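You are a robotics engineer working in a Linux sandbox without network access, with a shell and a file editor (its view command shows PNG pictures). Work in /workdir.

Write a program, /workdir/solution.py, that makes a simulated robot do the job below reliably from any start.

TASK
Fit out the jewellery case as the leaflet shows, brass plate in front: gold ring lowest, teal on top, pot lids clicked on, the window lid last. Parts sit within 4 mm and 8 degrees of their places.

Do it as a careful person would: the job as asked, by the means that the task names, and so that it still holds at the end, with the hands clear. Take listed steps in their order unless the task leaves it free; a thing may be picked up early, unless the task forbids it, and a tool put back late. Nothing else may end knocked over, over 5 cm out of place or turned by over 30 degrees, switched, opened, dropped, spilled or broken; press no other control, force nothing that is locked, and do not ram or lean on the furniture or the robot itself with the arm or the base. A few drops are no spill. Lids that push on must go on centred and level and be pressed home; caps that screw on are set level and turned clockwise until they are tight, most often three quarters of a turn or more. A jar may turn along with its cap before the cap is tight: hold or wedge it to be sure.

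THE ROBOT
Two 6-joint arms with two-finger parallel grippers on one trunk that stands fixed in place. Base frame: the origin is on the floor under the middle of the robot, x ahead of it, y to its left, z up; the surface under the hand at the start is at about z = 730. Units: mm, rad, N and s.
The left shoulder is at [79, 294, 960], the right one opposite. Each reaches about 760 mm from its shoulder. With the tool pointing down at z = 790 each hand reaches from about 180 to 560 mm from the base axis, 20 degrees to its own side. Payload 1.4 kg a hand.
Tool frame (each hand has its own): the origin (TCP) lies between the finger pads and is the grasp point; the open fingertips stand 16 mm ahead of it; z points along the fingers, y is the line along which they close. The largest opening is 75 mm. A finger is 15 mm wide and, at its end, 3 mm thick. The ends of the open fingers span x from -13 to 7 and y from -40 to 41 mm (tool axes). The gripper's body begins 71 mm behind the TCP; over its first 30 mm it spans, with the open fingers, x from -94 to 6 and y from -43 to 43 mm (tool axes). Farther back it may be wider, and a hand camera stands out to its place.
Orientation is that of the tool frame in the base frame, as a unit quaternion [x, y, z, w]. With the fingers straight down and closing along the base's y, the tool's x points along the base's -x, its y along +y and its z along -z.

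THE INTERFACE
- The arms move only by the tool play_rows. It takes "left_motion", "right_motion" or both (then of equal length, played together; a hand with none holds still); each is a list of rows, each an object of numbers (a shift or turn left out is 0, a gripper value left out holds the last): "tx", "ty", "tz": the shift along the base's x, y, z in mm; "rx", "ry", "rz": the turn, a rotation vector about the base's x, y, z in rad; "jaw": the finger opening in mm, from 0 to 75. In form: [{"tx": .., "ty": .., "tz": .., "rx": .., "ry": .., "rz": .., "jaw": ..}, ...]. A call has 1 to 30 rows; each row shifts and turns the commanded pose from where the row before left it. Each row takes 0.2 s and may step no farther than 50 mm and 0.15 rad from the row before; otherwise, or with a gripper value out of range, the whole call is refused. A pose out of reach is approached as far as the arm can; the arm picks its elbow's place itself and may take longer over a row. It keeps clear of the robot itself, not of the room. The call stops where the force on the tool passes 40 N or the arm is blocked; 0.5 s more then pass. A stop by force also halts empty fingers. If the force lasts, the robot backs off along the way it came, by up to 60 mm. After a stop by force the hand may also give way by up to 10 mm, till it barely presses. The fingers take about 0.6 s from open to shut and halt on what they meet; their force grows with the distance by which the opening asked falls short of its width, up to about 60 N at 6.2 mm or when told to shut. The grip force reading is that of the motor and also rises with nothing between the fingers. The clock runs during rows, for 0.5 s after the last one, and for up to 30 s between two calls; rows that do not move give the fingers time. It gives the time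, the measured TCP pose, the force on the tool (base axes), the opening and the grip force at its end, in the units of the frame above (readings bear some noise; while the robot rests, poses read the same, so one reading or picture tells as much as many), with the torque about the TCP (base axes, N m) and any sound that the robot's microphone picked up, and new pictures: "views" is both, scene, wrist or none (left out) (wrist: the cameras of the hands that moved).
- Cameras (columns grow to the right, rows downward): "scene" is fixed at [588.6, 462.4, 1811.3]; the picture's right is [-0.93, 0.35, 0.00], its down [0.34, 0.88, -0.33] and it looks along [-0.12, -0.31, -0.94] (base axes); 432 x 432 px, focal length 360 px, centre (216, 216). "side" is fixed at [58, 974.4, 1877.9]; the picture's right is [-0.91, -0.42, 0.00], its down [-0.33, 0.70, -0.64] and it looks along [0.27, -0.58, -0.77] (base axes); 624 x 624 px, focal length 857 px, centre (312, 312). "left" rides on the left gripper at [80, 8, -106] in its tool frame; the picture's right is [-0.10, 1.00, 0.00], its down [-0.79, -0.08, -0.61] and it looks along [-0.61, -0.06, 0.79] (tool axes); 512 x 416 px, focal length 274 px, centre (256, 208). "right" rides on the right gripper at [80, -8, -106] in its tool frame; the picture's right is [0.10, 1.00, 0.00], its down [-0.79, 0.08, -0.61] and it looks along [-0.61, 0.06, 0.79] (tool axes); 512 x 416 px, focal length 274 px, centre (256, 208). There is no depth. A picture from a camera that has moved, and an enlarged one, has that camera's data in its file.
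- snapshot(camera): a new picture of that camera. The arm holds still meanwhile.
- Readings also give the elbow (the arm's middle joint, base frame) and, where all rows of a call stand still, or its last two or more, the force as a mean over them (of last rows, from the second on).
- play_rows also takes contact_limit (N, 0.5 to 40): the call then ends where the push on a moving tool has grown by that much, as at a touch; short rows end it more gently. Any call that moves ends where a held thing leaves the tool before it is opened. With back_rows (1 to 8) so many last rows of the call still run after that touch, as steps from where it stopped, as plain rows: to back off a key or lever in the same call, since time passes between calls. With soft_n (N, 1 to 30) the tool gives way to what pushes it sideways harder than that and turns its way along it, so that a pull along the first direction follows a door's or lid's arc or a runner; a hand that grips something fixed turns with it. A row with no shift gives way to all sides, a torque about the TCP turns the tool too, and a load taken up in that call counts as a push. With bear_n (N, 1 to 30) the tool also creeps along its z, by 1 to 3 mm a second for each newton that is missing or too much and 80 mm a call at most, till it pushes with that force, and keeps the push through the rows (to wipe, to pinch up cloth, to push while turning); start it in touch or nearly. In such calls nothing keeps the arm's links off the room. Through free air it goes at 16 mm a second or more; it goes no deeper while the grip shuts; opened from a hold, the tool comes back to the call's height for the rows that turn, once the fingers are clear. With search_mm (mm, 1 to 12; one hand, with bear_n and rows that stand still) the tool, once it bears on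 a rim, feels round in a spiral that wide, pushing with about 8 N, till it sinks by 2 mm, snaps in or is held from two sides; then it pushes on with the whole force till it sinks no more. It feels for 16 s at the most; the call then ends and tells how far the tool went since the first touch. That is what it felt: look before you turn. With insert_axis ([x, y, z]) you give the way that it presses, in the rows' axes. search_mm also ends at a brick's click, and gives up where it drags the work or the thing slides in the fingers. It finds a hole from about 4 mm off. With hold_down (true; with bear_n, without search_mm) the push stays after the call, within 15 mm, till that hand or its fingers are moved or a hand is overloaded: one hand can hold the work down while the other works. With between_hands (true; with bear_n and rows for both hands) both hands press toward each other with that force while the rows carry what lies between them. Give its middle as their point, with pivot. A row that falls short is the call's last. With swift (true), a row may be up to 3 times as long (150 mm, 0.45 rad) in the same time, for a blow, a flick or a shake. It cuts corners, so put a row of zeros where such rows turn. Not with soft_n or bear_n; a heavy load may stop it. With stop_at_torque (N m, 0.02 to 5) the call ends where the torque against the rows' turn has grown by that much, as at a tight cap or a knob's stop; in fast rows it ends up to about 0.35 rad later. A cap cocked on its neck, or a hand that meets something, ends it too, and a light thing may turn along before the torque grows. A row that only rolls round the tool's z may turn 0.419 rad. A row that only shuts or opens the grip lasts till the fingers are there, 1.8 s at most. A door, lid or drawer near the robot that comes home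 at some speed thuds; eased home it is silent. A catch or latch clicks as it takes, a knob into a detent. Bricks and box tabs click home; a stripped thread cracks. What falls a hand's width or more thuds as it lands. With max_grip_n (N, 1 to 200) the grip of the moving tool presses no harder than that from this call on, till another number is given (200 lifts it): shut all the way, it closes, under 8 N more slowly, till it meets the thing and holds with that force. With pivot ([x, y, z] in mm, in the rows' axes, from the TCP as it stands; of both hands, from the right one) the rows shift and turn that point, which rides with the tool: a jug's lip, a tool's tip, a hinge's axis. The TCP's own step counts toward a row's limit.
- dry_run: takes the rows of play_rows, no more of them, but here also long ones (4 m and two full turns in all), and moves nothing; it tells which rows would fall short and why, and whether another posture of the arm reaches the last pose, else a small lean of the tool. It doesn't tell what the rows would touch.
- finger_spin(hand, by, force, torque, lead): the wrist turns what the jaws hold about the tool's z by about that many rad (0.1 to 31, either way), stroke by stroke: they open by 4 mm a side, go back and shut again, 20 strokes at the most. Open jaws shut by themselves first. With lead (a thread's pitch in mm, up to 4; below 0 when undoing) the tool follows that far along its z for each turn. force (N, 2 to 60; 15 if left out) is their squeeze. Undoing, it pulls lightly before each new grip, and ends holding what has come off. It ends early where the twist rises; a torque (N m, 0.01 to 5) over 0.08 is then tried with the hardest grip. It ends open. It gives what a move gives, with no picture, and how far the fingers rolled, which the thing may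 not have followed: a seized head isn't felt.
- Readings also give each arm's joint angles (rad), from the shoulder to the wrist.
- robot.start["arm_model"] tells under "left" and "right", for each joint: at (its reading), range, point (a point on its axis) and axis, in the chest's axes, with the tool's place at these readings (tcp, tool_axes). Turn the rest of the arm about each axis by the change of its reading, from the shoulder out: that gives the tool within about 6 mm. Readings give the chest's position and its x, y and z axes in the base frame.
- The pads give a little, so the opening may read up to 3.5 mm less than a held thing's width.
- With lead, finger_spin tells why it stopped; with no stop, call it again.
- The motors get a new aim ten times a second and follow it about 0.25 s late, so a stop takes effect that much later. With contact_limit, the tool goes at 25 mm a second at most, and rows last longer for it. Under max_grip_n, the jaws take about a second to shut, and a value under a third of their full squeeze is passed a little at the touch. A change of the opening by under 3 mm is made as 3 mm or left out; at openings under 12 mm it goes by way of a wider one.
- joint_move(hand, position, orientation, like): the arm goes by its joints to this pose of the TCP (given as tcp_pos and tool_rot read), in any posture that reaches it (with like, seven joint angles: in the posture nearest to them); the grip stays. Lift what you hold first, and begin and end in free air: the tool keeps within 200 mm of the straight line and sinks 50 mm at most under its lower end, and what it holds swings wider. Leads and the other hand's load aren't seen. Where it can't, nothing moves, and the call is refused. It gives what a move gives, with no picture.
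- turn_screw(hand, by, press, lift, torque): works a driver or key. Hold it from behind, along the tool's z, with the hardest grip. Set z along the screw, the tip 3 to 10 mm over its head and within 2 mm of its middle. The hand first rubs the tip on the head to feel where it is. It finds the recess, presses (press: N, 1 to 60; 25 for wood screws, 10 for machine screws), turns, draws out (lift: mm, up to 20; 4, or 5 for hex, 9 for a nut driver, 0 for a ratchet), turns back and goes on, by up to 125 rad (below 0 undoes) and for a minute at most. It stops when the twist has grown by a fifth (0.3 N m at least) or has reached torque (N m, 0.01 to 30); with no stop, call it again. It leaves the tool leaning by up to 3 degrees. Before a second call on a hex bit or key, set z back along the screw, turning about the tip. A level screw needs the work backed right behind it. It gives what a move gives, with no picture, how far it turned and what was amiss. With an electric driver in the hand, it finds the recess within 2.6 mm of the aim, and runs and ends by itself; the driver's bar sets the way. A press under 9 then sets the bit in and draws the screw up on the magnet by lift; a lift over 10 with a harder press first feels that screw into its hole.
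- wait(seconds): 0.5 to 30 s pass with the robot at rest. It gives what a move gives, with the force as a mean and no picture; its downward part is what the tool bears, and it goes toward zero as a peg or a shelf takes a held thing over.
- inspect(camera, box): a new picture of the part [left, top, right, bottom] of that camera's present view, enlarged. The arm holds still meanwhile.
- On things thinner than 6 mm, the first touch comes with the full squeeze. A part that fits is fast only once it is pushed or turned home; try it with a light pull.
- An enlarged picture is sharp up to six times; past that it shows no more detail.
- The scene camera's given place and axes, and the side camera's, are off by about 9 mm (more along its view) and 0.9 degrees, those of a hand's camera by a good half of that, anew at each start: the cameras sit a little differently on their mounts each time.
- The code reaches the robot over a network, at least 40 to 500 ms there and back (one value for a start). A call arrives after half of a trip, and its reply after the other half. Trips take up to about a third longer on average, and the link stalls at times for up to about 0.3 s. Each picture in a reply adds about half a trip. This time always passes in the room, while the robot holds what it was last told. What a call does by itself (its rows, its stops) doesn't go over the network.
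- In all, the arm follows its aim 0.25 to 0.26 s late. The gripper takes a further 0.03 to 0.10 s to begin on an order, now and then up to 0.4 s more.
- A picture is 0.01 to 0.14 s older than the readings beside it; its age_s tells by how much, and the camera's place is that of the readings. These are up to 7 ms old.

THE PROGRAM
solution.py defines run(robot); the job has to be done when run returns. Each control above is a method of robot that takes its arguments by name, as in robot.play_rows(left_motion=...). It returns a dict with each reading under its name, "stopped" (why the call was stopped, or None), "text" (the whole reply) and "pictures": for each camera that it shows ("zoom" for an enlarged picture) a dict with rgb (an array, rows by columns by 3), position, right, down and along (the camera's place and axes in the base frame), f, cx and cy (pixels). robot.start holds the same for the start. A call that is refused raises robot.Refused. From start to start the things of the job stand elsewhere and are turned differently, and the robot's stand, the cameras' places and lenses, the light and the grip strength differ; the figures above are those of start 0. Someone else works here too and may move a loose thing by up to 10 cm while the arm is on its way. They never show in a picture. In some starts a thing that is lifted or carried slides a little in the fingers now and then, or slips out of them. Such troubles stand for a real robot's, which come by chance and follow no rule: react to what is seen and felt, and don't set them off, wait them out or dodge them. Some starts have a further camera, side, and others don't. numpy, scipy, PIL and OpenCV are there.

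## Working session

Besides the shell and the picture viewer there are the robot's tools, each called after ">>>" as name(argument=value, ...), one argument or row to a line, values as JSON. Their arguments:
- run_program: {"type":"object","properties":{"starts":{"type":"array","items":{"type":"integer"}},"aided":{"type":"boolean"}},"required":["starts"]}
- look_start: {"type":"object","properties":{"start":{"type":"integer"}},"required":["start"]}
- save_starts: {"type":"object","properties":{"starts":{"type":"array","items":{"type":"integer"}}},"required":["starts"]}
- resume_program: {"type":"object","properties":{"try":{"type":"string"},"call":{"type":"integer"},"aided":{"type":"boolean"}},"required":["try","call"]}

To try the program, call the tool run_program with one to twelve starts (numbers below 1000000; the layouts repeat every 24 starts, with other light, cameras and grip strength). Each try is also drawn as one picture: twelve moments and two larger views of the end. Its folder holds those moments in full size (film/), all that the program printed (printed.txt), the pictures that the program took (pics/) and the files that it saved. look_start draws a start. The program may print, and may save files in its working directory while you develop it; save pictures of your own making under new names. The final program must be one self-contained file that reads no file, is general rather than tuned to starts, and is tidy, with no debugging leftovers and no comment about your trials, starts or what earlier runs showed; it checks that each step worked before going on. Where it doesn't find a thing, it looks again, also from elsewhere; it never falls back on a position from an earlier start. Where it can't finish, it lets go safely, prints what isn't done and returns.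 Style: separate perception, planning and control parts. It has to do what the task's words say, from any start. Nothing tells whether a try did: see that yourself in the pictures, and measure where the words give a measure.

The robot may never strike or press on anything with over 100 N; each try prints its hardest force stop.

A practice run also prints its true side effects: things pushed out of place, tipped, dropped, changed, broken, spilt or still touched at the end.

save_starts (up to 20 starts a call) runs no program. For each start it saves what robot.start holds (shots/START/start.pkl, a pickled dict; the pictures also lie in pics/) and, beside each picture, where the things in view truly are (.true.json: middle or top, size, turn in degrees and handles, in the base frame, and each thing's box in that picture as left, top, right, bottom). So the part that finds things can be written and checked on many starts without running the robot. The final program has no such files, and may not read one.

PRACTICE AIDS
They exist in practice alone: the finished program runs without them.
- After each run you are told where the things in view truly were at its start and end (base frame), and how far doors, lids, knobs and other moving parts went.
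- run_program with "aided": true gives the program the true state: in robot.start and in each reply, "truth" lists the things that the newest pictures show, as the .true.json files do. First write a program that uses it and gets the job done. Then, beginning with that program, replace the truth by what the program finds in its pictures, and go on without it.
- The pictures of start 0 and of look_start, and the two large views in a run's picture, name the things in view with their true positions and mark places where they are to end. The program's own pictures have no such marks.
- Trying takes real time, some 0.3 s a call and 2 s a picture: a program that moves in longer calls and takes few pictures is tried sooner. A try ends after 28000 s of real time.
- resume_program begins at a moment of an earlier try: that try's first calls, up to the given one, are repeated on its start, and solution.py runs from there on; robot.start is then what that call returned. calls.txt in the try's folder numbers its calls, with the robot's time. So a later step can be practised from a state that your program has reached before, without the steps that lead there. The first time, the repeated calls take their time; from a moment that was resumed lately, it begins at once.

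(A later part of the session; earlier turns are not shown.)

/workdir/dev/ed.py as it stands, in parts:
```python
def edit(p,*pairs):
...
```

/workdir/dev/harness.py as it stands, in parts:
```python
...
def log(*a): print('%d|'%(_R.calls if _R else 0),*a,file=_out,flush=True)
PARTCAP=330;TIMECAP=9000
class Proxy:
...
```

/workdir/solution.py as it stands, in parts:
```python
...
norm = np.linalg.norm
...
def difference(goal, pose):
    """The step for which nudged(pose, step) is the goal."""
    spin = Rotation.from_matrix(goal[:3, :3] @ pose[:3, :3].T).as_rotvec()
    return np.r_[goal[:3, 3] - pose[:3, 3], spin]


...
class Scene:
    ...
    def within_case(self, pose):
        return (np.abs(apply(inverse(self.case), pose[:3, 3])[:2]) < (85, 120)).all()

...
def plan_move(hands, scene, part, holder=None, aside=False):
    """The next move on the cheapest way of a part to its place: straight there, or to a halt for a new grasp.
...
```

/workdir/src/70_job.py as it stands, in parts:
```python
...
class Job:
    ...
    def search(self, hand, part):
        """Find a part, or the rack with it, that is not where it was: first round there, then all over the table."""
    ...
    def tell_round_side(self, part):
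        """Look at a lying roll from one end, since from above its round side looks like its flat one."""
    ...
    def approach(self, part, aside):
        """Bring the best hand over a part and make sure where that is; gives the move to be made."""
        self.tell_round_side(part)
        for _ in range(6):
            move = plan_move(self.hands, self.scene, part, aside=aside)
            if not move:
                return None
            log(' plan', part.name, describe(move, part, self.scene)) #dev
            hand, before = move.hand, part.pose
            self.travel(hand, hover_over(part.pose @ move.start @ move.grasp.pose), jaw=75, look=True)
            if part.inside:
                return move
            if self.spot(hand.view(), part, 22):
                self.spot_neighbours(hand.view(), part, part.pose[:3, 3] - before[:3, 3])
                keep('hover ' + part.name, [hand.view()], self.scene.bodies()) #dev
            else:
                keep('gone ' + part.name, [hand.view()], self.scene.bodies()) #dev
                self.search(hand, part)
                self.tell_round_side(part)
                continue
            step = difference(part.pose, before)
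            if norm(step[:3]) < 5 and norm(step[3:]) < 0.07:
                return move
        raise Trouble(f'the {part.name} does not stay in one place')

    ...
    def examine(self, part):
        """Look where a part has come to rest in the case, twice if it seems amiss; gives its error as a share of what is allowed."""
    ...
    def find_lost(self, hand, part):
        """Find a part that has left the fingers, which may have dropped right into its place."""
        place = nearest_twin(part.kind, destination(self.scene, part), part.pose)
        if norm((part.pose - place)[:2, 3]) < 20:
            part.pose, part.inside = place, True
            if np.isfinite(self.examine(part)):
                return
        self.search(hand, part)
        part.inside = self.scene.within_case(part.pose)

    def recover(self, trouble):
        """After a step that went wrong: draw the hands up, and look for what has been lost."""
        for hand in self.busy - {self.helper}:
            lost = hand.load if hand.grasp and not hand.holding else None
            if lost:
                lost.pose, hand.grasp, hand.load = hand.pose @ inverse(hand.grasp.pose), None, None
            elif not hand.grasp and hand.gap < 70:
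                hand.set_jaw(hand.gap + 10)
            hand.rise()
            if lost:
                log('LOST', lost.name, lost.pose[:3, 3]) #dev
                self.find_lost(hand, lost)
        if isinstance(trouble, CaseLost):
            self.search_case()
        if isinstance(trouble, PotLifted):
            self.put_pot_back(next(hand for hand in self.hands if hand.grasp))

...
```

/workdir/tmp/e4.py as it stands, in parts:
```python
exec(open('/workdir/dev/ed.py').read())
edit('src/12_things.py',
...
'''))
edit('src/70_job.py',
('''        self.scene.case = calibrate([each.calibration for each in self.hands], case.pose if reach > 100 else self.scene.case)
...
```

```bash
cd /workdir; python3 dev/ov.py 038; grep -n "=== 3" -A45 runs/038_start132/out.txt | cut -c1-170; grep -n "===" runs/038_start141/out.txt
```

```text
038_start124 lodi:63 shdi:55 shdi:78 riro:88(30*2) ripo:57 pi:44 riro:81p2 riro:84p2 gori:39 siri:37 teri:35 grpo:56 repo:48 whpo:48 grpoli:62 repoli:86 whpoli:87p2 wili:44 | END sim 2190 real 4036 cpu 247
     {}
038_start132 lodi:77 shdi:63 shdi:69(28*1) riro:238T12 | END sim 2014 real 2791 cpu 385
     {'the ring roll does not stay in one place': 12, 'GIVE UP the ring roll could not be brought to its place (the': 1}
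038_start133 lodi:53 shdi:68 shdi:62 ripo:44 riro:84p2 riro:174p4T2 pi:75p2 riro:97p2(18*1) gori:33 siri:36 teri:44 grpo:47 repo:73p2 whpo:80p2 grpoli:60 repoli:89(6*1) whpoli:98p2(6*1) wili:50 | END sim 2523 real 4528 cpu 310
     {'the fingers did not get down beside the ring roll': 2}
038_start135 lodi:66 shdi:61 shdi:75 ripo:50 riro:116p3 riro:90(34*2) pi:49 riro:73p2 gori:38 siri:34 teri:36 grpo:73T1 repo:38 whpo:48 grpoli:37 repoli:54 whpoli:112(6*2) wili:60 | END sim 2164 real 4015 cpu 307
     {'the green pot has come down on the wall of its seat': 1}
038_start137 lodi:66 shdi:88(28*2) shdi:64 riro:119p2T1 ripo:52 riro:91p2 riro:76p2 pi:92p3 gori:40 siri:42 teri:39 grpo:116p2 repo:52 whpo:53 grpoli:66 repoli:90 whpoli:77p2 wili:66 | END sim 2614 real 4840 cpu 278
     {'no arm can take the ring roll to its place': 1}
038_start139 lodi:49 shdi:58 shdi:65 ripo:49 riro:84p2 pi:72p2 riro:82p2 riro:75p2 gori:43 siri:33 teri:38 grpo:55 repo:72p2 whpo:43 grpoli:270p2(6*6)T1 repoli:70p2 whpoli:88p2 wili:56 | END sim 2766 real 5346 cpu 270
     {'the green pot lid does not go in': 1}
038_start140 lodi:55 shdi:53 shdi:63 ripo:58 riro:57 pi:72p2 riro:78p2 riro:89p2 gori:40 siri:35 teri:37 grpo:76T1 repo:79p2 whpo:44 grpoli:66 repoli:46 whpoli:277(6*6)T2 wili:63 | END sim 2538 real 5103 cpu 286
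     {'the green pot has come down on the wall of its seat': 1, 'the white pot lid does not go in': 1, 'the white pot lid does not come off its pot': 1}
038_start141 lodi:68 shdi:61 shdi:58 ripo:50 riro:75p2 pi:53 riro:240T12 | END sim 2387 real 3449 cpu 556
     {'the ring roll does not stay in one place': 12, 'GIVE UP the ring roll could not be brought to its place (the': 1}
038_start142 lodi:50 shdi:72 shdi:72(28*1) ripo:55 riro:90p2 pi:43 riro:89p2 riro:80p2 gori:37 siri:40 teri:37 grpo:50 repo:142p3 whpo:71p2 grpoli:290p2(6*6)T1 repoli:225p2(6*6)T1 whpoli:103p2(6*1) wili:66 | END sim 2654 real 5665 cpu 373
     {'the green pot lid does not go in': 1, 'the red pot lid does not go in': 1}
038_start143 lodi:63 shdi:54 shdi:78 ripo:54 riro:87p2 riro:52 pi:76p2 riro:77p2 gori:36 siri:40 teri:41 grpo:46 repo:46 whpo:49 grpoli:54 repoli:53 whpoli:57 wili:75p2T1 | END sim 1789 real 3209 cpu 248
     {'the left arm stopped: stopped in row 8 (left hand): the held t': 1, 'LOST window lid [ 576.2  453.8  812.7]': 1}
250:237| === 3 ring roll  sim 559 real 1044 cpu 88
251-237|  plan ring roll L w21 o41 s41/39 mis7 h0 t13 c5.9
252-239|   spot ring roll 74 91 [ 6.1  2.7  0.4  2.0 -2.7 -1.2]
253-239|  plan ring roll R w21 o41 s30/30 halt(320,222)t0 c5.9
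254-242|   spot ring roll 78 116 [-4.2  4.3 -3.4 -1.3  0.4  0.2]
255-242|   spot red pot 82 99 [ 2.5  3.9  2.3  0.1  0.2 -0.1]
256-242|   spot green pot lid 43 83 [-1.7  5.2  3.0 -0.3 -0.1 -0.0]
257-242|   spot white pot lid 64 106 [ 0.8  1.3  4.7 -0.7 -0.1  0.1]
258-242|  plan ring roll L w21 o41 s39/39 mis8 h0 t13 c5.8
259-245|   spot ring roll 77 98 [ 4.2 -4.9  3.7  1.5 -0.4 -0.1]
260-245|  plan ring roll R w21 o41 s30/30 halt(320,222)t0 c5.9
261-248|   spot ring roll 79 116 [-4.4  4.9 -3.5 -1.4  0.7  0.1]
262-248|   spot red pot 81 102 [-0.1  0.1  0.1  0.0  0.1 -0.0]
263-248|   spot green pot lid 44 80 [-1.3 -2.6  1.6 -0.5 -0.1  0.0]
264-248|   spot white pot lid 62 102 [-0.7 -1.0  1.1 -0.6  0.0 -0.0]
265-248|  plan ring roll L w21 o41 s39/39 mis8 h0 t13 c5.8
266-251|   spot ring roll 76 99 [ 4.3 -5.3  3.2  1.2 -0.6 -0.1]
267-251|  plan ring roll R w21 o41 s30/30 halt(320,222)t0 c5.9
268-254|   spot ring roll 83 119 [-4.0  5.2 -3.0 -1.3  0.3  0.2]
269-254|   spot red pot 81 103 [ 0.1 -0.0  0.5  0.1 -0.0 -0.0]
270-254|   spot green pot lid 45 75 [ 2.0  4.1 -2.1  0.3 -0.4  0.3]
271-254|   spot white pot lid 62 105 [ 0.4  0.2 -0.1 -0.1 -0.2  0.2]
272-254| TROUBLE the ring roll does not stay in one place
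273-256|  plan ring roll L w21 o41 s39/39 mis8 h0 t13 c5.8
274-259|   spot ring roll 75 99 [ 4.3 -4.9  3.2  1.4 -0.5 -0.1]
275-259|  plan ring roll R w21 o41 s30/30 halt(320,222)t0 c5.9
276-262|   spot ring roll 80 117 [-4.6  5.2 -3.6 -1.4  0.6  0.1]
277-262|   spot red pot 83 106 [ 0.2  0.5 -0.5  0.3 -0.0 -0.1]
278-262|   spot green pot lid 45 77 [-0.9 -1.1  0.6 -0.1  0.0 -0.1]
279-262|   spot white pot lid 61 105 [ 0.1  0.7 -0.7  0.0 -0.3  0.4]
280-262|  plan ring roll L w21 o41 s40/39 mis8 h0 t13 c5.8
281-265|   spot ring roll 78 97 [ 4.1 -5.4  3.5  1.5 -0.4 -0.2]
282-265|  plan ring roll R w21 o41 s30/30 halt(320,222)t0 c5.9
283-268|   spot ring roll 79 116 [-4.3  5.3 -3.5 -1.4  0.4  0.2]
284-268|   spot red pot 83 109 [ 0.1 -0.1 -0.2 -0.3 -0.2  0.1]
285-268|   spot green pot lid 46 82 [ 0.3  0.7 -0.6  0.2 -0.0  0.1]
286-268|   spot white pot lid 62 110 [-0.8 -1.2  0.8 -0.3  0.1 -0.4]
287-268|  plan ring roll L w21 o41 s39/39 mis8 h0 t13 c5.8
288-271|   spot ring roll 74 96 [ 4.7 -5.4  3.4  1.2 -0.5 -0.2]
289-271|  plan ring roll R w21 o41 s30/30 halt(320,222)t0 c5.9
290-274|   spot ring roll 81 112 [-4.5  5.3 -3.4 -1.2  0.5  0.2]
291-274|   spot red pot 82 101 [-0.2 -0.2  0.2  0.1  0.1 -0.0]
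292-274|   spot green pot lid 46 83 [-0.3 -0.7  0.3  0.1 -0.1  0.1]
293-274|   spot white pot lid 64 103 [ 0.1 -0.1  0.1  0.3  0.1 -0.1]
294-274| TROUBLE the ring roll does not stay in one place
295-276|  plan ring roll L w21 o41 s39/39 mis8 h0 t13 c5.8
60:46| === 0 long divider  sim 247 real 451 cpu 85
132:114| === 1 short divider  sim 391 real 672 cpu 95
193:175| === 2 short divider  sim 494 real 838 cpu 104
254:233| === 3 ring post  sim 593 real 1008 cpu 113
308:283| === 4 ring roll  sim 675 real 1129 cpu 123
382:358| === 5 pillow  sim 828 real 1384 cpu 149
426:411| === 6 ring roll  sim 912 real 1565 cpu 154
```

```bash
cd /workdir; sed -n 426,450p runs/038_start141/out.txt | cut -c1-170; for s in 124 133 135 137 139 140 142 143; do echo $s $(grep -c . runs/038_start$s/out.txt) $(grep -io "heard[^']*" runs/038_start$s/out.txt | sort | uniq -c | tr '\n' ';' | cut -c1-300); done; ls runs/038_start133; ls dev tmp | head -150 | tr '\n' ' '
```

```text
411| === 6 ring roll  sim 912 real 1565 cpu 154
411|  plan ring roll L w21 o41 s15/14 mis14 h0 t13 c5.2
415|   spot ring roll 65 116 [ 2.9 -3.2  3.4  2.0  2.7  0.0]
415|   spot ring roll 75 101 [ 4.5 -3.6  2.2 -0.2 -0.3  0.4]
415|   spot white pot 72 90 [ 8.1 -1.6  1.3 -0.0 -0.2 -0.0]
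415|  plan ring roll R w21 o41 s22/23 halt(249,206)t0 c4.9
418|   spot ring roll 82 112 [-5.1  1.7 -2.9 -1.9 -0.7  0.4]
418|   spot ring roll 76 109 [-5.2  3.1 -3.7  0.5  1.9 -0.2]
418|  plan ring roll L w21 o41 s14/14 mis14 h0 t13 c5.5
421|   spot ring roll 66 116 [ 4.5 -3.0  2.4  1.6  1.0 -0.6]
421|   spot ring roll 78 107 [ 4.6 -4.4  3.7 -0.6 -1.7  0.1]
421|   spot white pot 73 85 [-0.1 -0.7  0.8 -0.2  0.3 -0.0]
421|  plan ring roll R w21 o41 s21/23 halt(249,206)t0 c4.9
424|   spot ring roll 81 116 [-4.8  3.1 -2.8 -1.7 -1.0  0.6]
424|   spot ring roll 76 112 [-5.7  4.6 -3.5  0.9  1.9 -0.1]
424|  plan ring roll L w21 o41 s14/14 mis14 h0 t13 c5.5
427|   spot ring roll 65 121 [ 5.1 -2.6  2.8  1.7  1.0 -0.6]
427|   spot ring roll 76 115 [ 6.0 -3.8  3.7 -0.8 -1.9 -0.1]
427|   spot white pot 71 88 [ 0.7  0.8  0.7  0.0 -0.1  0.0]
427|  plan ring roll R w21 o41 s21/23 halt(249,206)t0 c4.9
430|   spot ring roll 81 119 [-4.8  2.6 -3.1 -1.8 -1.0  0.6]
430|   spot ring roll 78 108 [-5.4  3.7 -3.9  0.7  1.8  0.0]
430| TROUBLE the ring roll does not stay in one place
432|  plan ring roll L w21 o41 s14/14 mis14 h0 t13 c5.5
435|   spot ring roll 66 117 [ 4.4 -2.6  3.4  1.7  0.8 -0.6]
124 1047 3 heard: snap;
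133 1196 3 heard: snap;
135 1107 3 heard: snap;
137 1198 3 heard: snap;
139 1243 3 heard: snap;
140 1276 3 heard: snap;
142 1589 3 heard: snap;
143 1012 3 heard: snap;
calls.txt
ck0.pkl
ck1.pkl
ck10.pkl
ck11.pkl
ck12.pkl
ck13.pkl
ck14.pkl
ck15.pkl
ck16.pkl
ck17.pkl
ck2.pkl
ck3.pkl
ck4.pkl
ck5.pkl
ck6.pkl
ck7.pkl
ck8.pkl
ck9.pkl
film
film.png
hops.pkl
k
kept.pkl
out.txt
pics
printed.txt
solution.py
dev: data.py dims.py dims2.py ed.py exe.py exs.py f1.py final.py fing.py fing2.py harness.py ks.py lib.py lint.py mk.py mk.sh ov.py plan24.py rv.py t1.py t2.py t3.py v1.py v2.py v3.py v4.py xs.py  tmp: __pycache__ a.png a.py a.txt b.txt body.py c1.py c2.py c3.py c4.py c5.py e.py e1.py e2.py e3.py e4.py ed1.py exs.pkl final.py final_check.py h1.py m.png m1.png m2.png mont.py p.py p1.txt p2.txt pr.py prof s19.py scene0.png scene1.png seat.pkl seat1.py seat2.py seat3.py sheet.py t.py t2.py t3.py t4.py tab.py tab2.py 
```

```bash
cd /workdir; grep -n "=== 14" -A400 runs/038_start139/out.txt | sed '/=== 15/,$d' | grep -v "poise\|sink\|trim\|  case" | cut -d- -f2- | cut -c1-140
```

```text
785:844| === 14 green pot lid  sim 1776 real 3170 cpu 183
844|  plan green pot lid L w44 o64 s38/38 h0 t0 c2.3
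845|   spot green pot lid 73 124 [-1.2 -0.0  0.9  0.3  0.2 -0.2]
845|   spot white pot lid 72 100 [ 0.2 -0.8  0.6 -0.2 -0.2  0.2]
848|   spot green pot lid 60 201 [ 1.9  0.0 -2.0 -0.6 -0.8  0.6]
852|   gap 42.2 of 44 56.3
855|   helper [  44.6 -271.8  154.3]
860|   load 47 426 [-2.0  0.0 -2.2 -2.0 -0.1  2.7] gap 42.2
860|   onto 79 280 [ 0.3  0.5  1.9  1.3  1.2 -0.0]
860|   line up [  0.3  -1.8 -34.8 -40.1 -73.1  -0.2]
867|   load 58 338 [-1.3  0.4  0.6 -4.1 37.7  5.9] gap 42.2
867|   onto 71 38 [ 0.4 -0.1 -0.3 -3.9  5.5  0.0]
870|   swung 0.0 of 4.0 [ 1.1 -0.7  0.0 -0.3 -0.8 -0.0] 2.1
876|   load 58 253 [-0.3  0.0  0.4  0.7  0.1 -1.1] gap 42.2
876|   onto 75 13 [-0.3  0.1  0.1 -0.7 -2.6  0.0]
876|   GATE green pot lid 6 try 0 to -1.0: 5.5 6.7 [  3.2  -2.2   5.5 -34.9 -52.0   0.2]
882|   load 53 394 [ 0.3  0.3 -0.2  6.0 -6.8 -8.7] gap 42.2
882|   onto 68 60 [ 0.0  0.1 -0.0 -5.2  0.3  0.1]
885|   swung -0.8 of 4.0 [-1.4  0.1 -0.8  0.3 -0.6  0.0] 1.9
888|   load 54 251 [-0.1 -0.3 -0.1 -3.2  7.7  4.8] gap 42.2
888|   onto 84 25 [ 0.4  0.3  0.1 -2.6  0.7  0.0]
888|   GATE green pot lid 6 try 1 to -1.0: 5.5 6.4 [  0.1  -1.1   5.5 -30.8 -38.0   0.2]
899|   load 57 314 [-0.0  0.2  0.1 -2.1 -3.0  3.0] gap 42.2
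899|   onto 89 30 [-0.5 -0.1 -0.0  0.4 -2.6  0.1]
910|   load 59 294 [ 0.0 -0.1  0.0 -0.6  1.1  0.9] gap 42.2
910|   onto 87 31 [-0.1 -0.0 -0.0  0.3 -0.8  0.0]
916|   load 50 434 [ 0.1  0.1  0.2  6.4 -4.9 -9.3] gap 42.2
916|   onto 70 82 [-0.4 -0.4 -0.1  2.7 -0.7 -0.0]
922|   load 50 435 [ 0.1 -0.0 -0.2  3.1  1.3 -4.6] gap 42.2
922|   onto 70 76 [ 0.0  0.1 -0.0  0.3  0.8 -0.0]
928|   load 52 404 [-0.0 -0.0 -0.0 -1.9  1.9  2.7] gap 42.2
928|   onto 69 57 [ 0.3  0.0  0.0 -2.5  0.4  0.0]
931|   swung -1.2 of 4.0 [-2.3 -0.3 -1.2  0.3 -0.9 -0.0] 2.6
934|   load 52 249 [  0.2  -0.5  -0.4 -11.6   1.1  17.2] gap 42.2
934|   onto 83 25 [-0.0  0.3  0.1 -2.7 -1.7  0.1]
934|   GATE green pot lid 6 try 2 to -1.0: 5.3 6.1 [  0.0  -1.2   5.3 -14.2 -42.7   0.3]
939|   load 58 359 [-0.0  0.1 -0.1  4.2  3.5 -6.3] gap 42.2
939|   onto 79 50 [-0.2 -0.1 -0.2 -2.9  0.3 -0.0]
942|   swung 0.4 of 4.0 [-0.3 -0.2  0.4 -0.1 -1.1 -0.0] 2.0
948|   load 54 250 [-0.0 -0.3  0.2 -6.2 -6.3  9.1] gap 42.2
948|   onto 75 13 [ 0.4 -0.0 -0.0  0.0  2.7 -0.1]
948|   GATE green pot lid 6 try 3 to -1.0: 5.0 5.9 [  1.8  -1.4   5.0 -16.2 -49.8   0.1]
958|   load 53 399 [  0.2   0.3   0.2   8.5 -15.5 -12.0] gap 42.2
958|   onto 73 58 [ 0.4 -0.3  0.1  0.3 -0.7  0.0]
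962|   load 51 393 [  0.3   0.1   0.0  -3.6 -14.2   5.0] gap 42.2
962|   onto 84 53 [ 0.1 -0.0  0.1 -1.3 -1.0  0.1]
965|   swung 1.8 of 4.0 [-1.4  0.4  1.8  0.1 -0.2 -0.0] 0.7
972|   load 59 231 [-0.3 -0.2  0.1  2.8 13.9 -4.0] gap 42.2
972|   onto 67 22 [ 0.2  0.1  0.0 -0.9  0.3 -0.0]
972|   GATE green pot lid 6 try 4 to -1.0: 3.6 4.7 [  0.5  -1.0   3.6 -31.6 -53.3   0.3]
979|   load 59 313 [-0.1  0.2 -0.4 -1.2 21.8  1.8] gap 42.2
979|   onto 89 30 [-0.1  0.2  0.1 -2.4 -0.9  0.1]
990|   load 58 365 [ 0.1 -0.1  0.0  0.9  1.6 -1.3] gap 42.2
990|   onto 85 45 [-0.2  0.0 -0.1 -2.2  0.2 -0.0]
1001|   load 59 343 [ 0.1 -0.0 -0.1  0.0 -0.3 -0.1] gap 42.2
1001|   onto 82 40 [-0.1  0.1 -0.1 -2.7  1.5 -0.1]
1004|   swung 0.6 of 4.0 [-0.9 -0.7  0.6 -0.2 -1.1 -0.0] 1.2
1010|   load 55 257 [-0.2 -0.3  0.4 -5.9 -3.7  8.8] gap 42.2
1010|   onto 71 13 [ 0.1  0.1  0.0 -1.1 -0.3  0.0]
1010|   GATE green pot lid 6 try 5 to -1.0: 5.1 5.9 [  1.8  -1.8   5.1  -9.0 -46.3   0.1]
1021|   load 58 351 [ 0.3  0.4 -0.4  4.9  4.8 -7.4] gap 42.2
1021|   onto 89 37 [-0.0 -0.1 -0.0  0.3 -0.8  0.1]
1024|   swung 1.3 of 4.0 [-1.1  0.6  1.3  0.3 -1.1  0.0] 1.5
1030|   load 53 242 [-0.2 -0.3  0.4 -4.0 -5.3  5.9] gap 42.2
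1030|   onto 87 14 [-0.1 -0.1 -0.0  0.7  0.1 -0.0]
1030|   GATE green pot lid 6 try 6 to -1.0: 4.5 5.3 [  1.3  -1.3   4.5 -21.4 -33.2   0.1]
1030| TROUBLE the green pot lid does not go in
1035|   load 60 118 [  1.0   0.1  -0.3   3.0 -42.6  -4.1] gap 42.2
1047|  plan green pot lid L w44 o64 s30/30 h0 t0 c2.1
1048|   spot green pot lid 77 115 [ 0.1 -0.2  0.3  0.2  0.3 -0.0]
1048|   spot red pot lid 72 101 [ 0.4  1.1  1.2 -0.1 -0.6  0.4]
1051|   spot green pot lid 57 204 [ 1.4 -0.7 -0.5 -1.1 -0.9  0.3]
1059|   gap 42.2 of 44 56.0
1062|   helper [  58.1 -289.9  113.2]
1067|   load 55 407 [ -0.3  -0.0   0.3  10.6 -11.6 -10.7] gap 42.2
1067|   onto 84 276 [ 0.3 -0.2  0.3 14.8 -1.7  0.1]
1067|   line up [ -0.3  -2.2 -31.7 -26.7 -75.9   0.5]
1071|   load 55 375 [-0.1 -0.1  0.4 -6.0  1.0  6.0] gap 42.2
1071|   onto 70 62 [ 0.2 -0.1  0.2  2.6  4.0 -0.1]
1081|   load 59 400 [ 0.1 -0.1 -0.1  0.6  1.0 -0.6] gap 42.2
1081|   onto 68 69 [ 0.2 -0.1 -0.1  0.9  5.4 -0.0]
1086|   load 57 405 [-0.0  0.1  0.0 -1.4 -1.4  1.4] gap 42.2
1086|   onto 73 75 [-0.2 -0.0 -0.1 -1.4 -2.6  0.1]
1089|   swung 2.2 of 4.0 [-0.4  0.9  2.2 -0.2 -0.3 -0.0] 0.6
1096|   load 49 240 [ -0.6   0.0   0.1 -11.7  20.5  12.2] gap 42.2
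1096|   onto 0 0 [ 0.0  0.0  0.0  0.0  0.0  0.0]
1096|   GATE green pot lid 6 try 0 to -1.0: 1.8 2.4 [  1.8  -0.2   1.8  -9.8 -30.8   0.1]
1104|  examine green pot lid left 63 177 [-0.5  0.6  0.9  0.5  1.0 -0.0] 0.27
1111|   pressed left 30 [-1.5  1.9 -2.1] [-6.8  3.4 11.1]
1112|    TEXT None ['heard: snap']
1112|   pressed left 30 [-0.0  3.4  0.9] [-9.8  5.7 16.0]
```

```bash
cd /workdir; grep -n "=== 3" -A400 runs/038_start137/out.txt | sed '/=== 4/,$d' | grep -v "poise\|sink\|trim\|  case" | cut -d- -f2- | cut -c1-140; echo; grep -n "=== 5" -A400 runs/038_start133/out.txt | sed '/=== 6/,$d' | grep -v "poise\|trim\|  case" | cut -d- -f2- | cut -c1-140 | head -90
```

```text
269:247| === 3 ring roll  sim 568 real 1089 cpu 92
247|  plan ring roll L w21 o41 s38/41 h0 t18 c4.4
248|   spot ring roll 74 106 [-1.1 -6.1  6.0 -0.2  0.1  0.2]
248|   spot red pot 82 100 [ 3.3 -3.5  2.3 -1.1  0.0 -0.0]
248|   spot white pot lid 70 101 [ 1.0 -1.8  6.0 -1.2 -0.1  0.1]
248|  plan ring roll L w21 o41 s38/41 h0 t18 c5.0
249|   spot ring roll 77 107 [ 0.1  0.5  0.2  0.2  0.1  0.1]
249|   spot white pot lid 70 114 [ 0.0 -0.3 -0.3 -0.4 -0.1  0.2]
252|   spot ring roll 66 145 [-2.4  0.4 -0.4 -0.0  0.9 -0.3]
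255|   gap 19.9 of 21 27.2
259|   load 66 183 [ -2.5   0.1   2.2 -12.2 -11.8  -2.2] gap 19.9
259|   line up [ -2.2  -3.9 -14.6 -12.6   9.2 -11.0]
265|   load 71 184 [-0.0  0.1  0.0 -2.7  0.2  1.5] gap 19.9
265|   line up [  0.7  -0.7   0.6 -11.5   1.3  -4.9]
273|   load 70 184 [-0.0 -0.1  0.0  1.2 -0.0  1.1] gap 19.9
273|   GATE ring roll 50 try 0 to 37.2: 33.5 33.5 [-2.6 -2.8 33.5 23.7  3.6  2.8]
273|   line up [  3.0  -0.5   3.7 -23.7  -3.6  -2.8]
288|   load 71 85 [ 1.0  0.1 -1.4  5.6  0.5  5.3] gap 19.9
288|   GATE ring roll 34 try 0 to 3.2: 3.2 3.2 [-2.1 -4.8  3.2  4.7 21.7  1.3]
288|   line up [  2.1   4.8  -0.0  -4.7 -21.7  -1.3]
297|   load 69 74 [ 0.1  0.0 -0.1  1.1  0.3  1.0] gap 19.9
297|   GATE ring roll 0 try 0 to -1.0: 0.8 0.8 [-0.5  0.3  0.8 -1.4  0.1 -6.3]
303|  examine ring roll left 57 118 [-0.4  4.1  3.7 18.2  2.5 -1.6] 2.31
306|  examine ring roll left 42 276 [ 0.5 -4.1  1.3  0.2  0.8 -0.4] 1.11
306| TROUBLE no arm can take the ring roll to its place
310|  examine ring roll left 67 121 [ 0.1  1.4  2.3 12.6 -1.1 -1.2] 1.60
313|  examine ring roll left 61 195 [ 0.5  1.5  2.0 12.4 -0.2 -0.8] 1.56
313|  plan ring roll L w21 o25 s32/32 h0 t13 c8.6
323|   gap 20.2 of 21 26.6
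327|   load 72 186 [-1.2 -0.3 -0.6  8.8  0.2 -4.3] gap 20.2
327|   line up [ -5.7   1.4 -13.4   3.9  13.4  16.0]
333|   load 72 187 [ 0.1  0.0 -0.1  0.4  0.1 -0.1] gap 20.2
333|   line up [ -0.9   0.9  -4.4  13.3 -11.8   7.6]
342|   load 73 186 [-0.0 -0.0  0.1 -0.1 -0.1  0.8] gap 20.2
342|   GATE ring roll 50 try 0 to 37.2: 38.6 38.6 [ -2.7  -2.7  38.6   7.6 -17.3   4.1]
342|   line up [ 3.3 -0.6 -1.4 -7.6 17.3 -4.1]
354|   load 71 93 [ 0.6 -0.0 -0.8  0.4  0.2  1.4] gap 20.2
354|   GATE ring roll 34 try 0 to 3.2: 2.1 2.1 [ -0.0  -3.5   2.1 -25.0  -5.2 -10.2]
354|   line up [  0.0   2.3   1.1  25.0   5.2  10.2]
360|   load 72 83 [-0.0 -0.0  0.0  0.5  0.6 -0.8] gap 20.2
360|   GATE ring roll 0 try 0 to -1.0: 1.2 1.2 [-3.2  0.4  1.2 10.6 -0.1 -0.1]
366|  examine ring roll left 73 114 [-1.3  0.4 -0.0  0.0 -1.1  0.3] 0.20

356:339| === 5 ring roll  sim 720 real 1265 cpu 106
342|   round side [61, 51]
342|  plan ring roll R w36 o56 s29/30 halt(490,-81)t89 c21.2
343|   spot ring roll 76 106 [-1.6 -0.4 -1.2 -0.3  0.4  0.4]
343|   spot pillow 84 64 [-3.3 -4.4 -7.1 -1.9  1.0 -6.8]
346|   spot ring roll 69 148 [ 0.3  1.0 -1.0  0.8 -0.3 -0.0]
348|    sink 14.1 [-1.0 -0.5 -0.5  6.5 -0.7  0.9] 2.9
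349|    sink 5.4 [  1.9  -0.5   2.7   6.1 -13.7   3.6] 3.8
350|    sink 5.3 [  1.9  -0.5  -5.3   6.1 -13.6   3.6] 6.3
351|    sink 4.9 [  2.0  -0.5  -2.6   6.0 -14.1   3.6] 7.6
351| TROUBLE the fingers did not get down beside the ring roll
356|   round side [69, 59]
356|  plan ring roll R w36 o56 s38/40 halt(490,-81)t89 c23.5
357|   spot ring roll 72 88 [-0.3 -1.0 -0.5  0.5  0.0  0.3]
357|   spot pillow 81 71 [ 0.5 -0.2 -0.1  0.1  0.2 -0.2]
360|   spot ring roll 74 140 [ 1.6  0.8 -2.3  0.0 -0.8 -0.1]
362|    sink 13.0 [ 0.7  0.3  0.8 -5.4 -4.6 -0.1] 2.4
363|    sink 6.1 [ 0.6 -0.3  0.8 -9.2 -4.1 -0.0] 2.6
364|    sink 5.3 [ -0.7  -0.1  -5.1 -11.4   1.9  -3.5] 5.1
365|    sink 5.2 [ -0.7   0.0  -2.9 -10.7   2.6  -3.1] 7.1
365| TROUBLE the fingers did not get down beside the ring roll
370|   round side [71, 57]
370|  plan ring roll R w36 o56 s28/30 halt(490,-81)t89 c25.3
371|   spot ring roll 76 113 [-0.2 -1.0 -1.8  0.2  0.4  0.3]
371|   spot pillow 84 67 [-0.2  0.1 -0.2 -0.1 -0.2  0.1]
374|   spot ring roll 68 151 [ 0.5  1.1 -1.7  0.2 -0.8 -0.1]
377|    sink 18.2 [-1.5 -0.2 -2.8 -2.1  3.5  2.4] -1.5
378|    sink 9.8 [ 3.9  0.0  2.4  2.4 -2.1  1.6] -3.1
379|    sink 5.4 [-0.6  0.2 -1.5  3.5 16.0 -3.4] 3.5
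380|    sink 2.9 [-1.7  0.2 -2.9  3.5 20.6 -2.9] 3.9
381|    sink 2.0 [-1.3 -0.0 -2.0  1.5 18.9  0.3] 4.6
382|    sink -0.4 [-0.2 -0.2  0.4  0.1 14.4  1.8] 4.6
383|   gap 35.4 of 36 26.6
386|   load 69 87 [-0.5 -0.1 -0.6 -0.2  8.0  2.1] gap 35.4
388|    sink 17.9 [ 1.8 -0.0  0.1  2.0 -8.0 -4.8] 2.5
389|    sink 12.8 [ 0.1  0.2  1.1  1.0  1.9  2.2] 2.5
390|    sink 9.6 [ 0.4  0.5 -0.8  2.4  0.6  3.9] 3.6
391|    sink 9.0 [ 0.3 -0.1 -3.4 -0.5  1.0  2.4] 5.8
392|    sink 8.8 [ 0.0 -0.2 -2.8 -0.9  2.0  2.4] 7.4
398|   round side [76, 61]
398|  plan ring roll R w71 o75 s2/0 halt(508,-112)t89 c17.9
399|   spot ring roll 77 115 [-3.1 -1.4 -1.8 -0.3 -1.0  0.5]
399|   spot ring roll 73 92 [-4.4  1.7 -6.0 -0.1 -0.2  1.5]
399|   spot green pot 81 137 [-4.9  1.1 -3.9  0.1  0.2  0.0]
399|   spot white pot 76 105 [-5.0  2.4 -2.9  0.6  0.6 -0.3]
402|   spot ring roll 64 167 [ 2.1  0.4 -1.3 -1.2 -1.1  0.0]
405|    sink 15.3 [ 0.2  0.4 -0.1 -0.6  4.3 -0.1] -1.6
406|    sink 5.1 [ 2.5  1.3  4.2  3.6 -6.8  0.9] 1.7
407|    sink 3.0 [-0.7 -0.3 -3.0 -0.3  8.8  2.0] 1.3
408|    sink -0.5 [-0.0 -0.1  0.5  1.1  5.2  2.0] 1.7
409|   gap 70.2 of 71 29.8
413|   load 72 126 [-0.1  0.1  0.0 -4.1 -3.8 -2.5] gap 70.2
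415|    sink 18.9 [ 1.2  1.4  1.1 -1.2 -1.8  0.4] 1.9
416|    sink 13.4 [ 1.3  0.7  1.5 -4.2 -4.7 -0.0] 2.4
417|    sink 9.1 [ 0.1 -0.4  0.3 -8.8 -0.7 -1.3] 3.3
418|    sink 8.8 [-0.4 -0.5 -3.8 -8.4  0.5 -1.3] 4.8
419|    sink 8.9 [-0.6 -0.3 -3.0 -7.1  1.2 -1.4] 5.7
420|    sink 8.6 [-0.5  0.1 -2.8 -4.8  1.4 -2.6] 5.2
426|   round side [71, 56]
426|  plan ring roll L w71 o75 s40/38 halt(400,215)t12 c13.2
429|   spot ring roll 82 111 [ 2.0 -2.7  0.9  1.7 -0.6 -0.2]
429|   spot pillow 70 42 [ 7.7  2.2  5.5 -0.4 -0.5 -2.2]
429|   spot green pot 81 168 [ 5.1 -0.8  3.9 -0.6 -0.1 -0.1]
429|   spot red pot 78 63 [ 2.9 -4.2  3.5 -0.2  0.0 -0.0]
429|   spot white pot 84 96 [ 5.2 -1.2  3.3 -0.2 -0.7  0.0]
429|   spot green pot lid 72 114 [ 1.0 -0.3 -0.5 -0.5  0.1 -0.2]
429|   spot white pot lid 76 89 [ 1.2  1.2  0.1  0.1 -0.2  0.3]
432|   spot ring roll 65 136 [-0.1 -1.7  1.2 -1.5 -0.6 -0.3]
438|    sink 16.2 [ -0.8   0.6  -2.7 -24.6  -3.0  -0.2] 2.0
439|    sink 8.7 [ -0.2   0.2   1.5 -26.6  -8.5  -3.0] 2.2
440|    sink 6.4 [ -2.0   2.0  -3.7 -19.4  -1.1  -4.4] 2.3
441|    sink 1.5 [ -1.0   1.4  -1.1 -22.8  -6.3  -4.9] 3.1
442|    sink 1.3 [ -1.0   1.4  -1.3 -24.7  -3.5  -0.5] 2.5
443|    sink 0.4 [  0.4   0.4  -0.4 -29.4  -9.3  -0.1] 3.0
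444|   gap 70.2 of 71 28.2
447|   load 79 91 [  0.5   0.1  -0.6   3.5 -31.4  -5.4] gap 70.2
449|    sink 20.4 [-2.8  1.3 -0.5  5.6 11.9  3.1] 2.7
450|    sink 14.7 [-0.0  0.1  1.8 -4.0  0.4  1.6] 2.6
451|    sink 10.8 [-0.3  0.1 -0.1 -5.1  7.1 -0.8] 2.3
452|    sink 10.1 [-0.6  0.6 -3.3 -5.0  1.6  7.2] 4.9
453|    sink 9.9 [-1.0  0.7 -2.8 -4.3  0.1 10.4] 4.6
454|    sink 9.6 [-0.9  0.5 -2.7 -4.0 -0.5  9.5] 5.8
458|  plan ring roll L w21 o41 s30/33 h0 t13 c2.2
459|   spot ring roll 84 98 [ 1.9  0.5  0.2  0.6  1.2  0.2]
459|   spot gold ring 80 71 [10.8  5.5 -0.2 -0.1 -0.1 -0.0]
459|   spot teal ring 79 72 [ 2.0  3.3 -0.6 -0.0 -0.3  0.1]
462|   spot ring roll 78 153 [ 0.5 -0.4  1.6 -0.2 -0.2 -0.0]
465|    sink 7.8 [ 1.1  0.3  0.4 -8.6 -7.4  0.9] 4.1
466|    sink 2.0 [-0.2  0.9 -0.2 -2.1 -5.3 -3.7] 3.8
467|    sink 0.3 [-0.5  0.4 -0.3  1.1 -5.9 -3.1] 4.2
```

```bash
cd /workdir; cat > tmp/e1.py <<'EOF'
exec(open('/workdir/dev/ed.py').read())
edit('src/70_job.py',
('''        self.tell_round_side(part)
        for _ in range(6):
            move = plan_move(''','''        self.tell_round_side(part)
        for count in range(6):
            move = plan_move('''),
('''            step = difference(part.pose, before)
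            if norm(step[:3]) < 5 and norm(step[3:]) < 0.07:
''','''            # The two arms never quite agree on a place, so each new plan may be off by a little more.
            step = difference(part.pose, before)
            if norm(step[:3]) < 5 + 5 * count and norm(step[3:]) < 0.07 + 0.02 * count:
'''),
(('''        if norm((part.pose - place)[:2, 3]) < 20:''','''    def recover(self'''),
'''        if norm((part.pose - place)[:2, 3]) < 20:
            part.pose, part.inside = place, True
            part.inside = bool(np.isfinite(self.examine(part)))
        if not part.inside:
            self.search(hand, part)
            part.inside = self.scene.within_case(part.pose)

'''))
EOF
python3 tmp/e1.py; grep -n "PARTCAP" dev/harness.py dev/mk.py; sed -i 's/PARTCAP=330/PARTCAP=600/' dev/harness.py dev/mk.py; python3 dev/mk.py; grep -n "PARTCAP" solution.py; python3 -c "import ast;ast.parse(open('solution.py').read())"; df -h /workdir | tail -1; du -sh runs; free -m
```

```text
dev/harness.py:6:PARTCAP=330;TIMECAP=9000
dev/harness.py:12:            if s.calls-s.mark>PARTCAP or time.time()-_t0>TIMECAP: log('CAP');raise Stop
2553:PARTCAP=600;TIMECAP=9000
2559:            if s.calls-s.mark>PARTCAP or time.time()-_t0>TIMECAP: log('CAP');raise Stop
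/dev/vda        252G  7.8G   74G  10% /
6.3G	runs
               total        used        free      shared  buff/cache   available
Mem:            3984         428        3432          13         389        3555
Swap:              0           0           0
```

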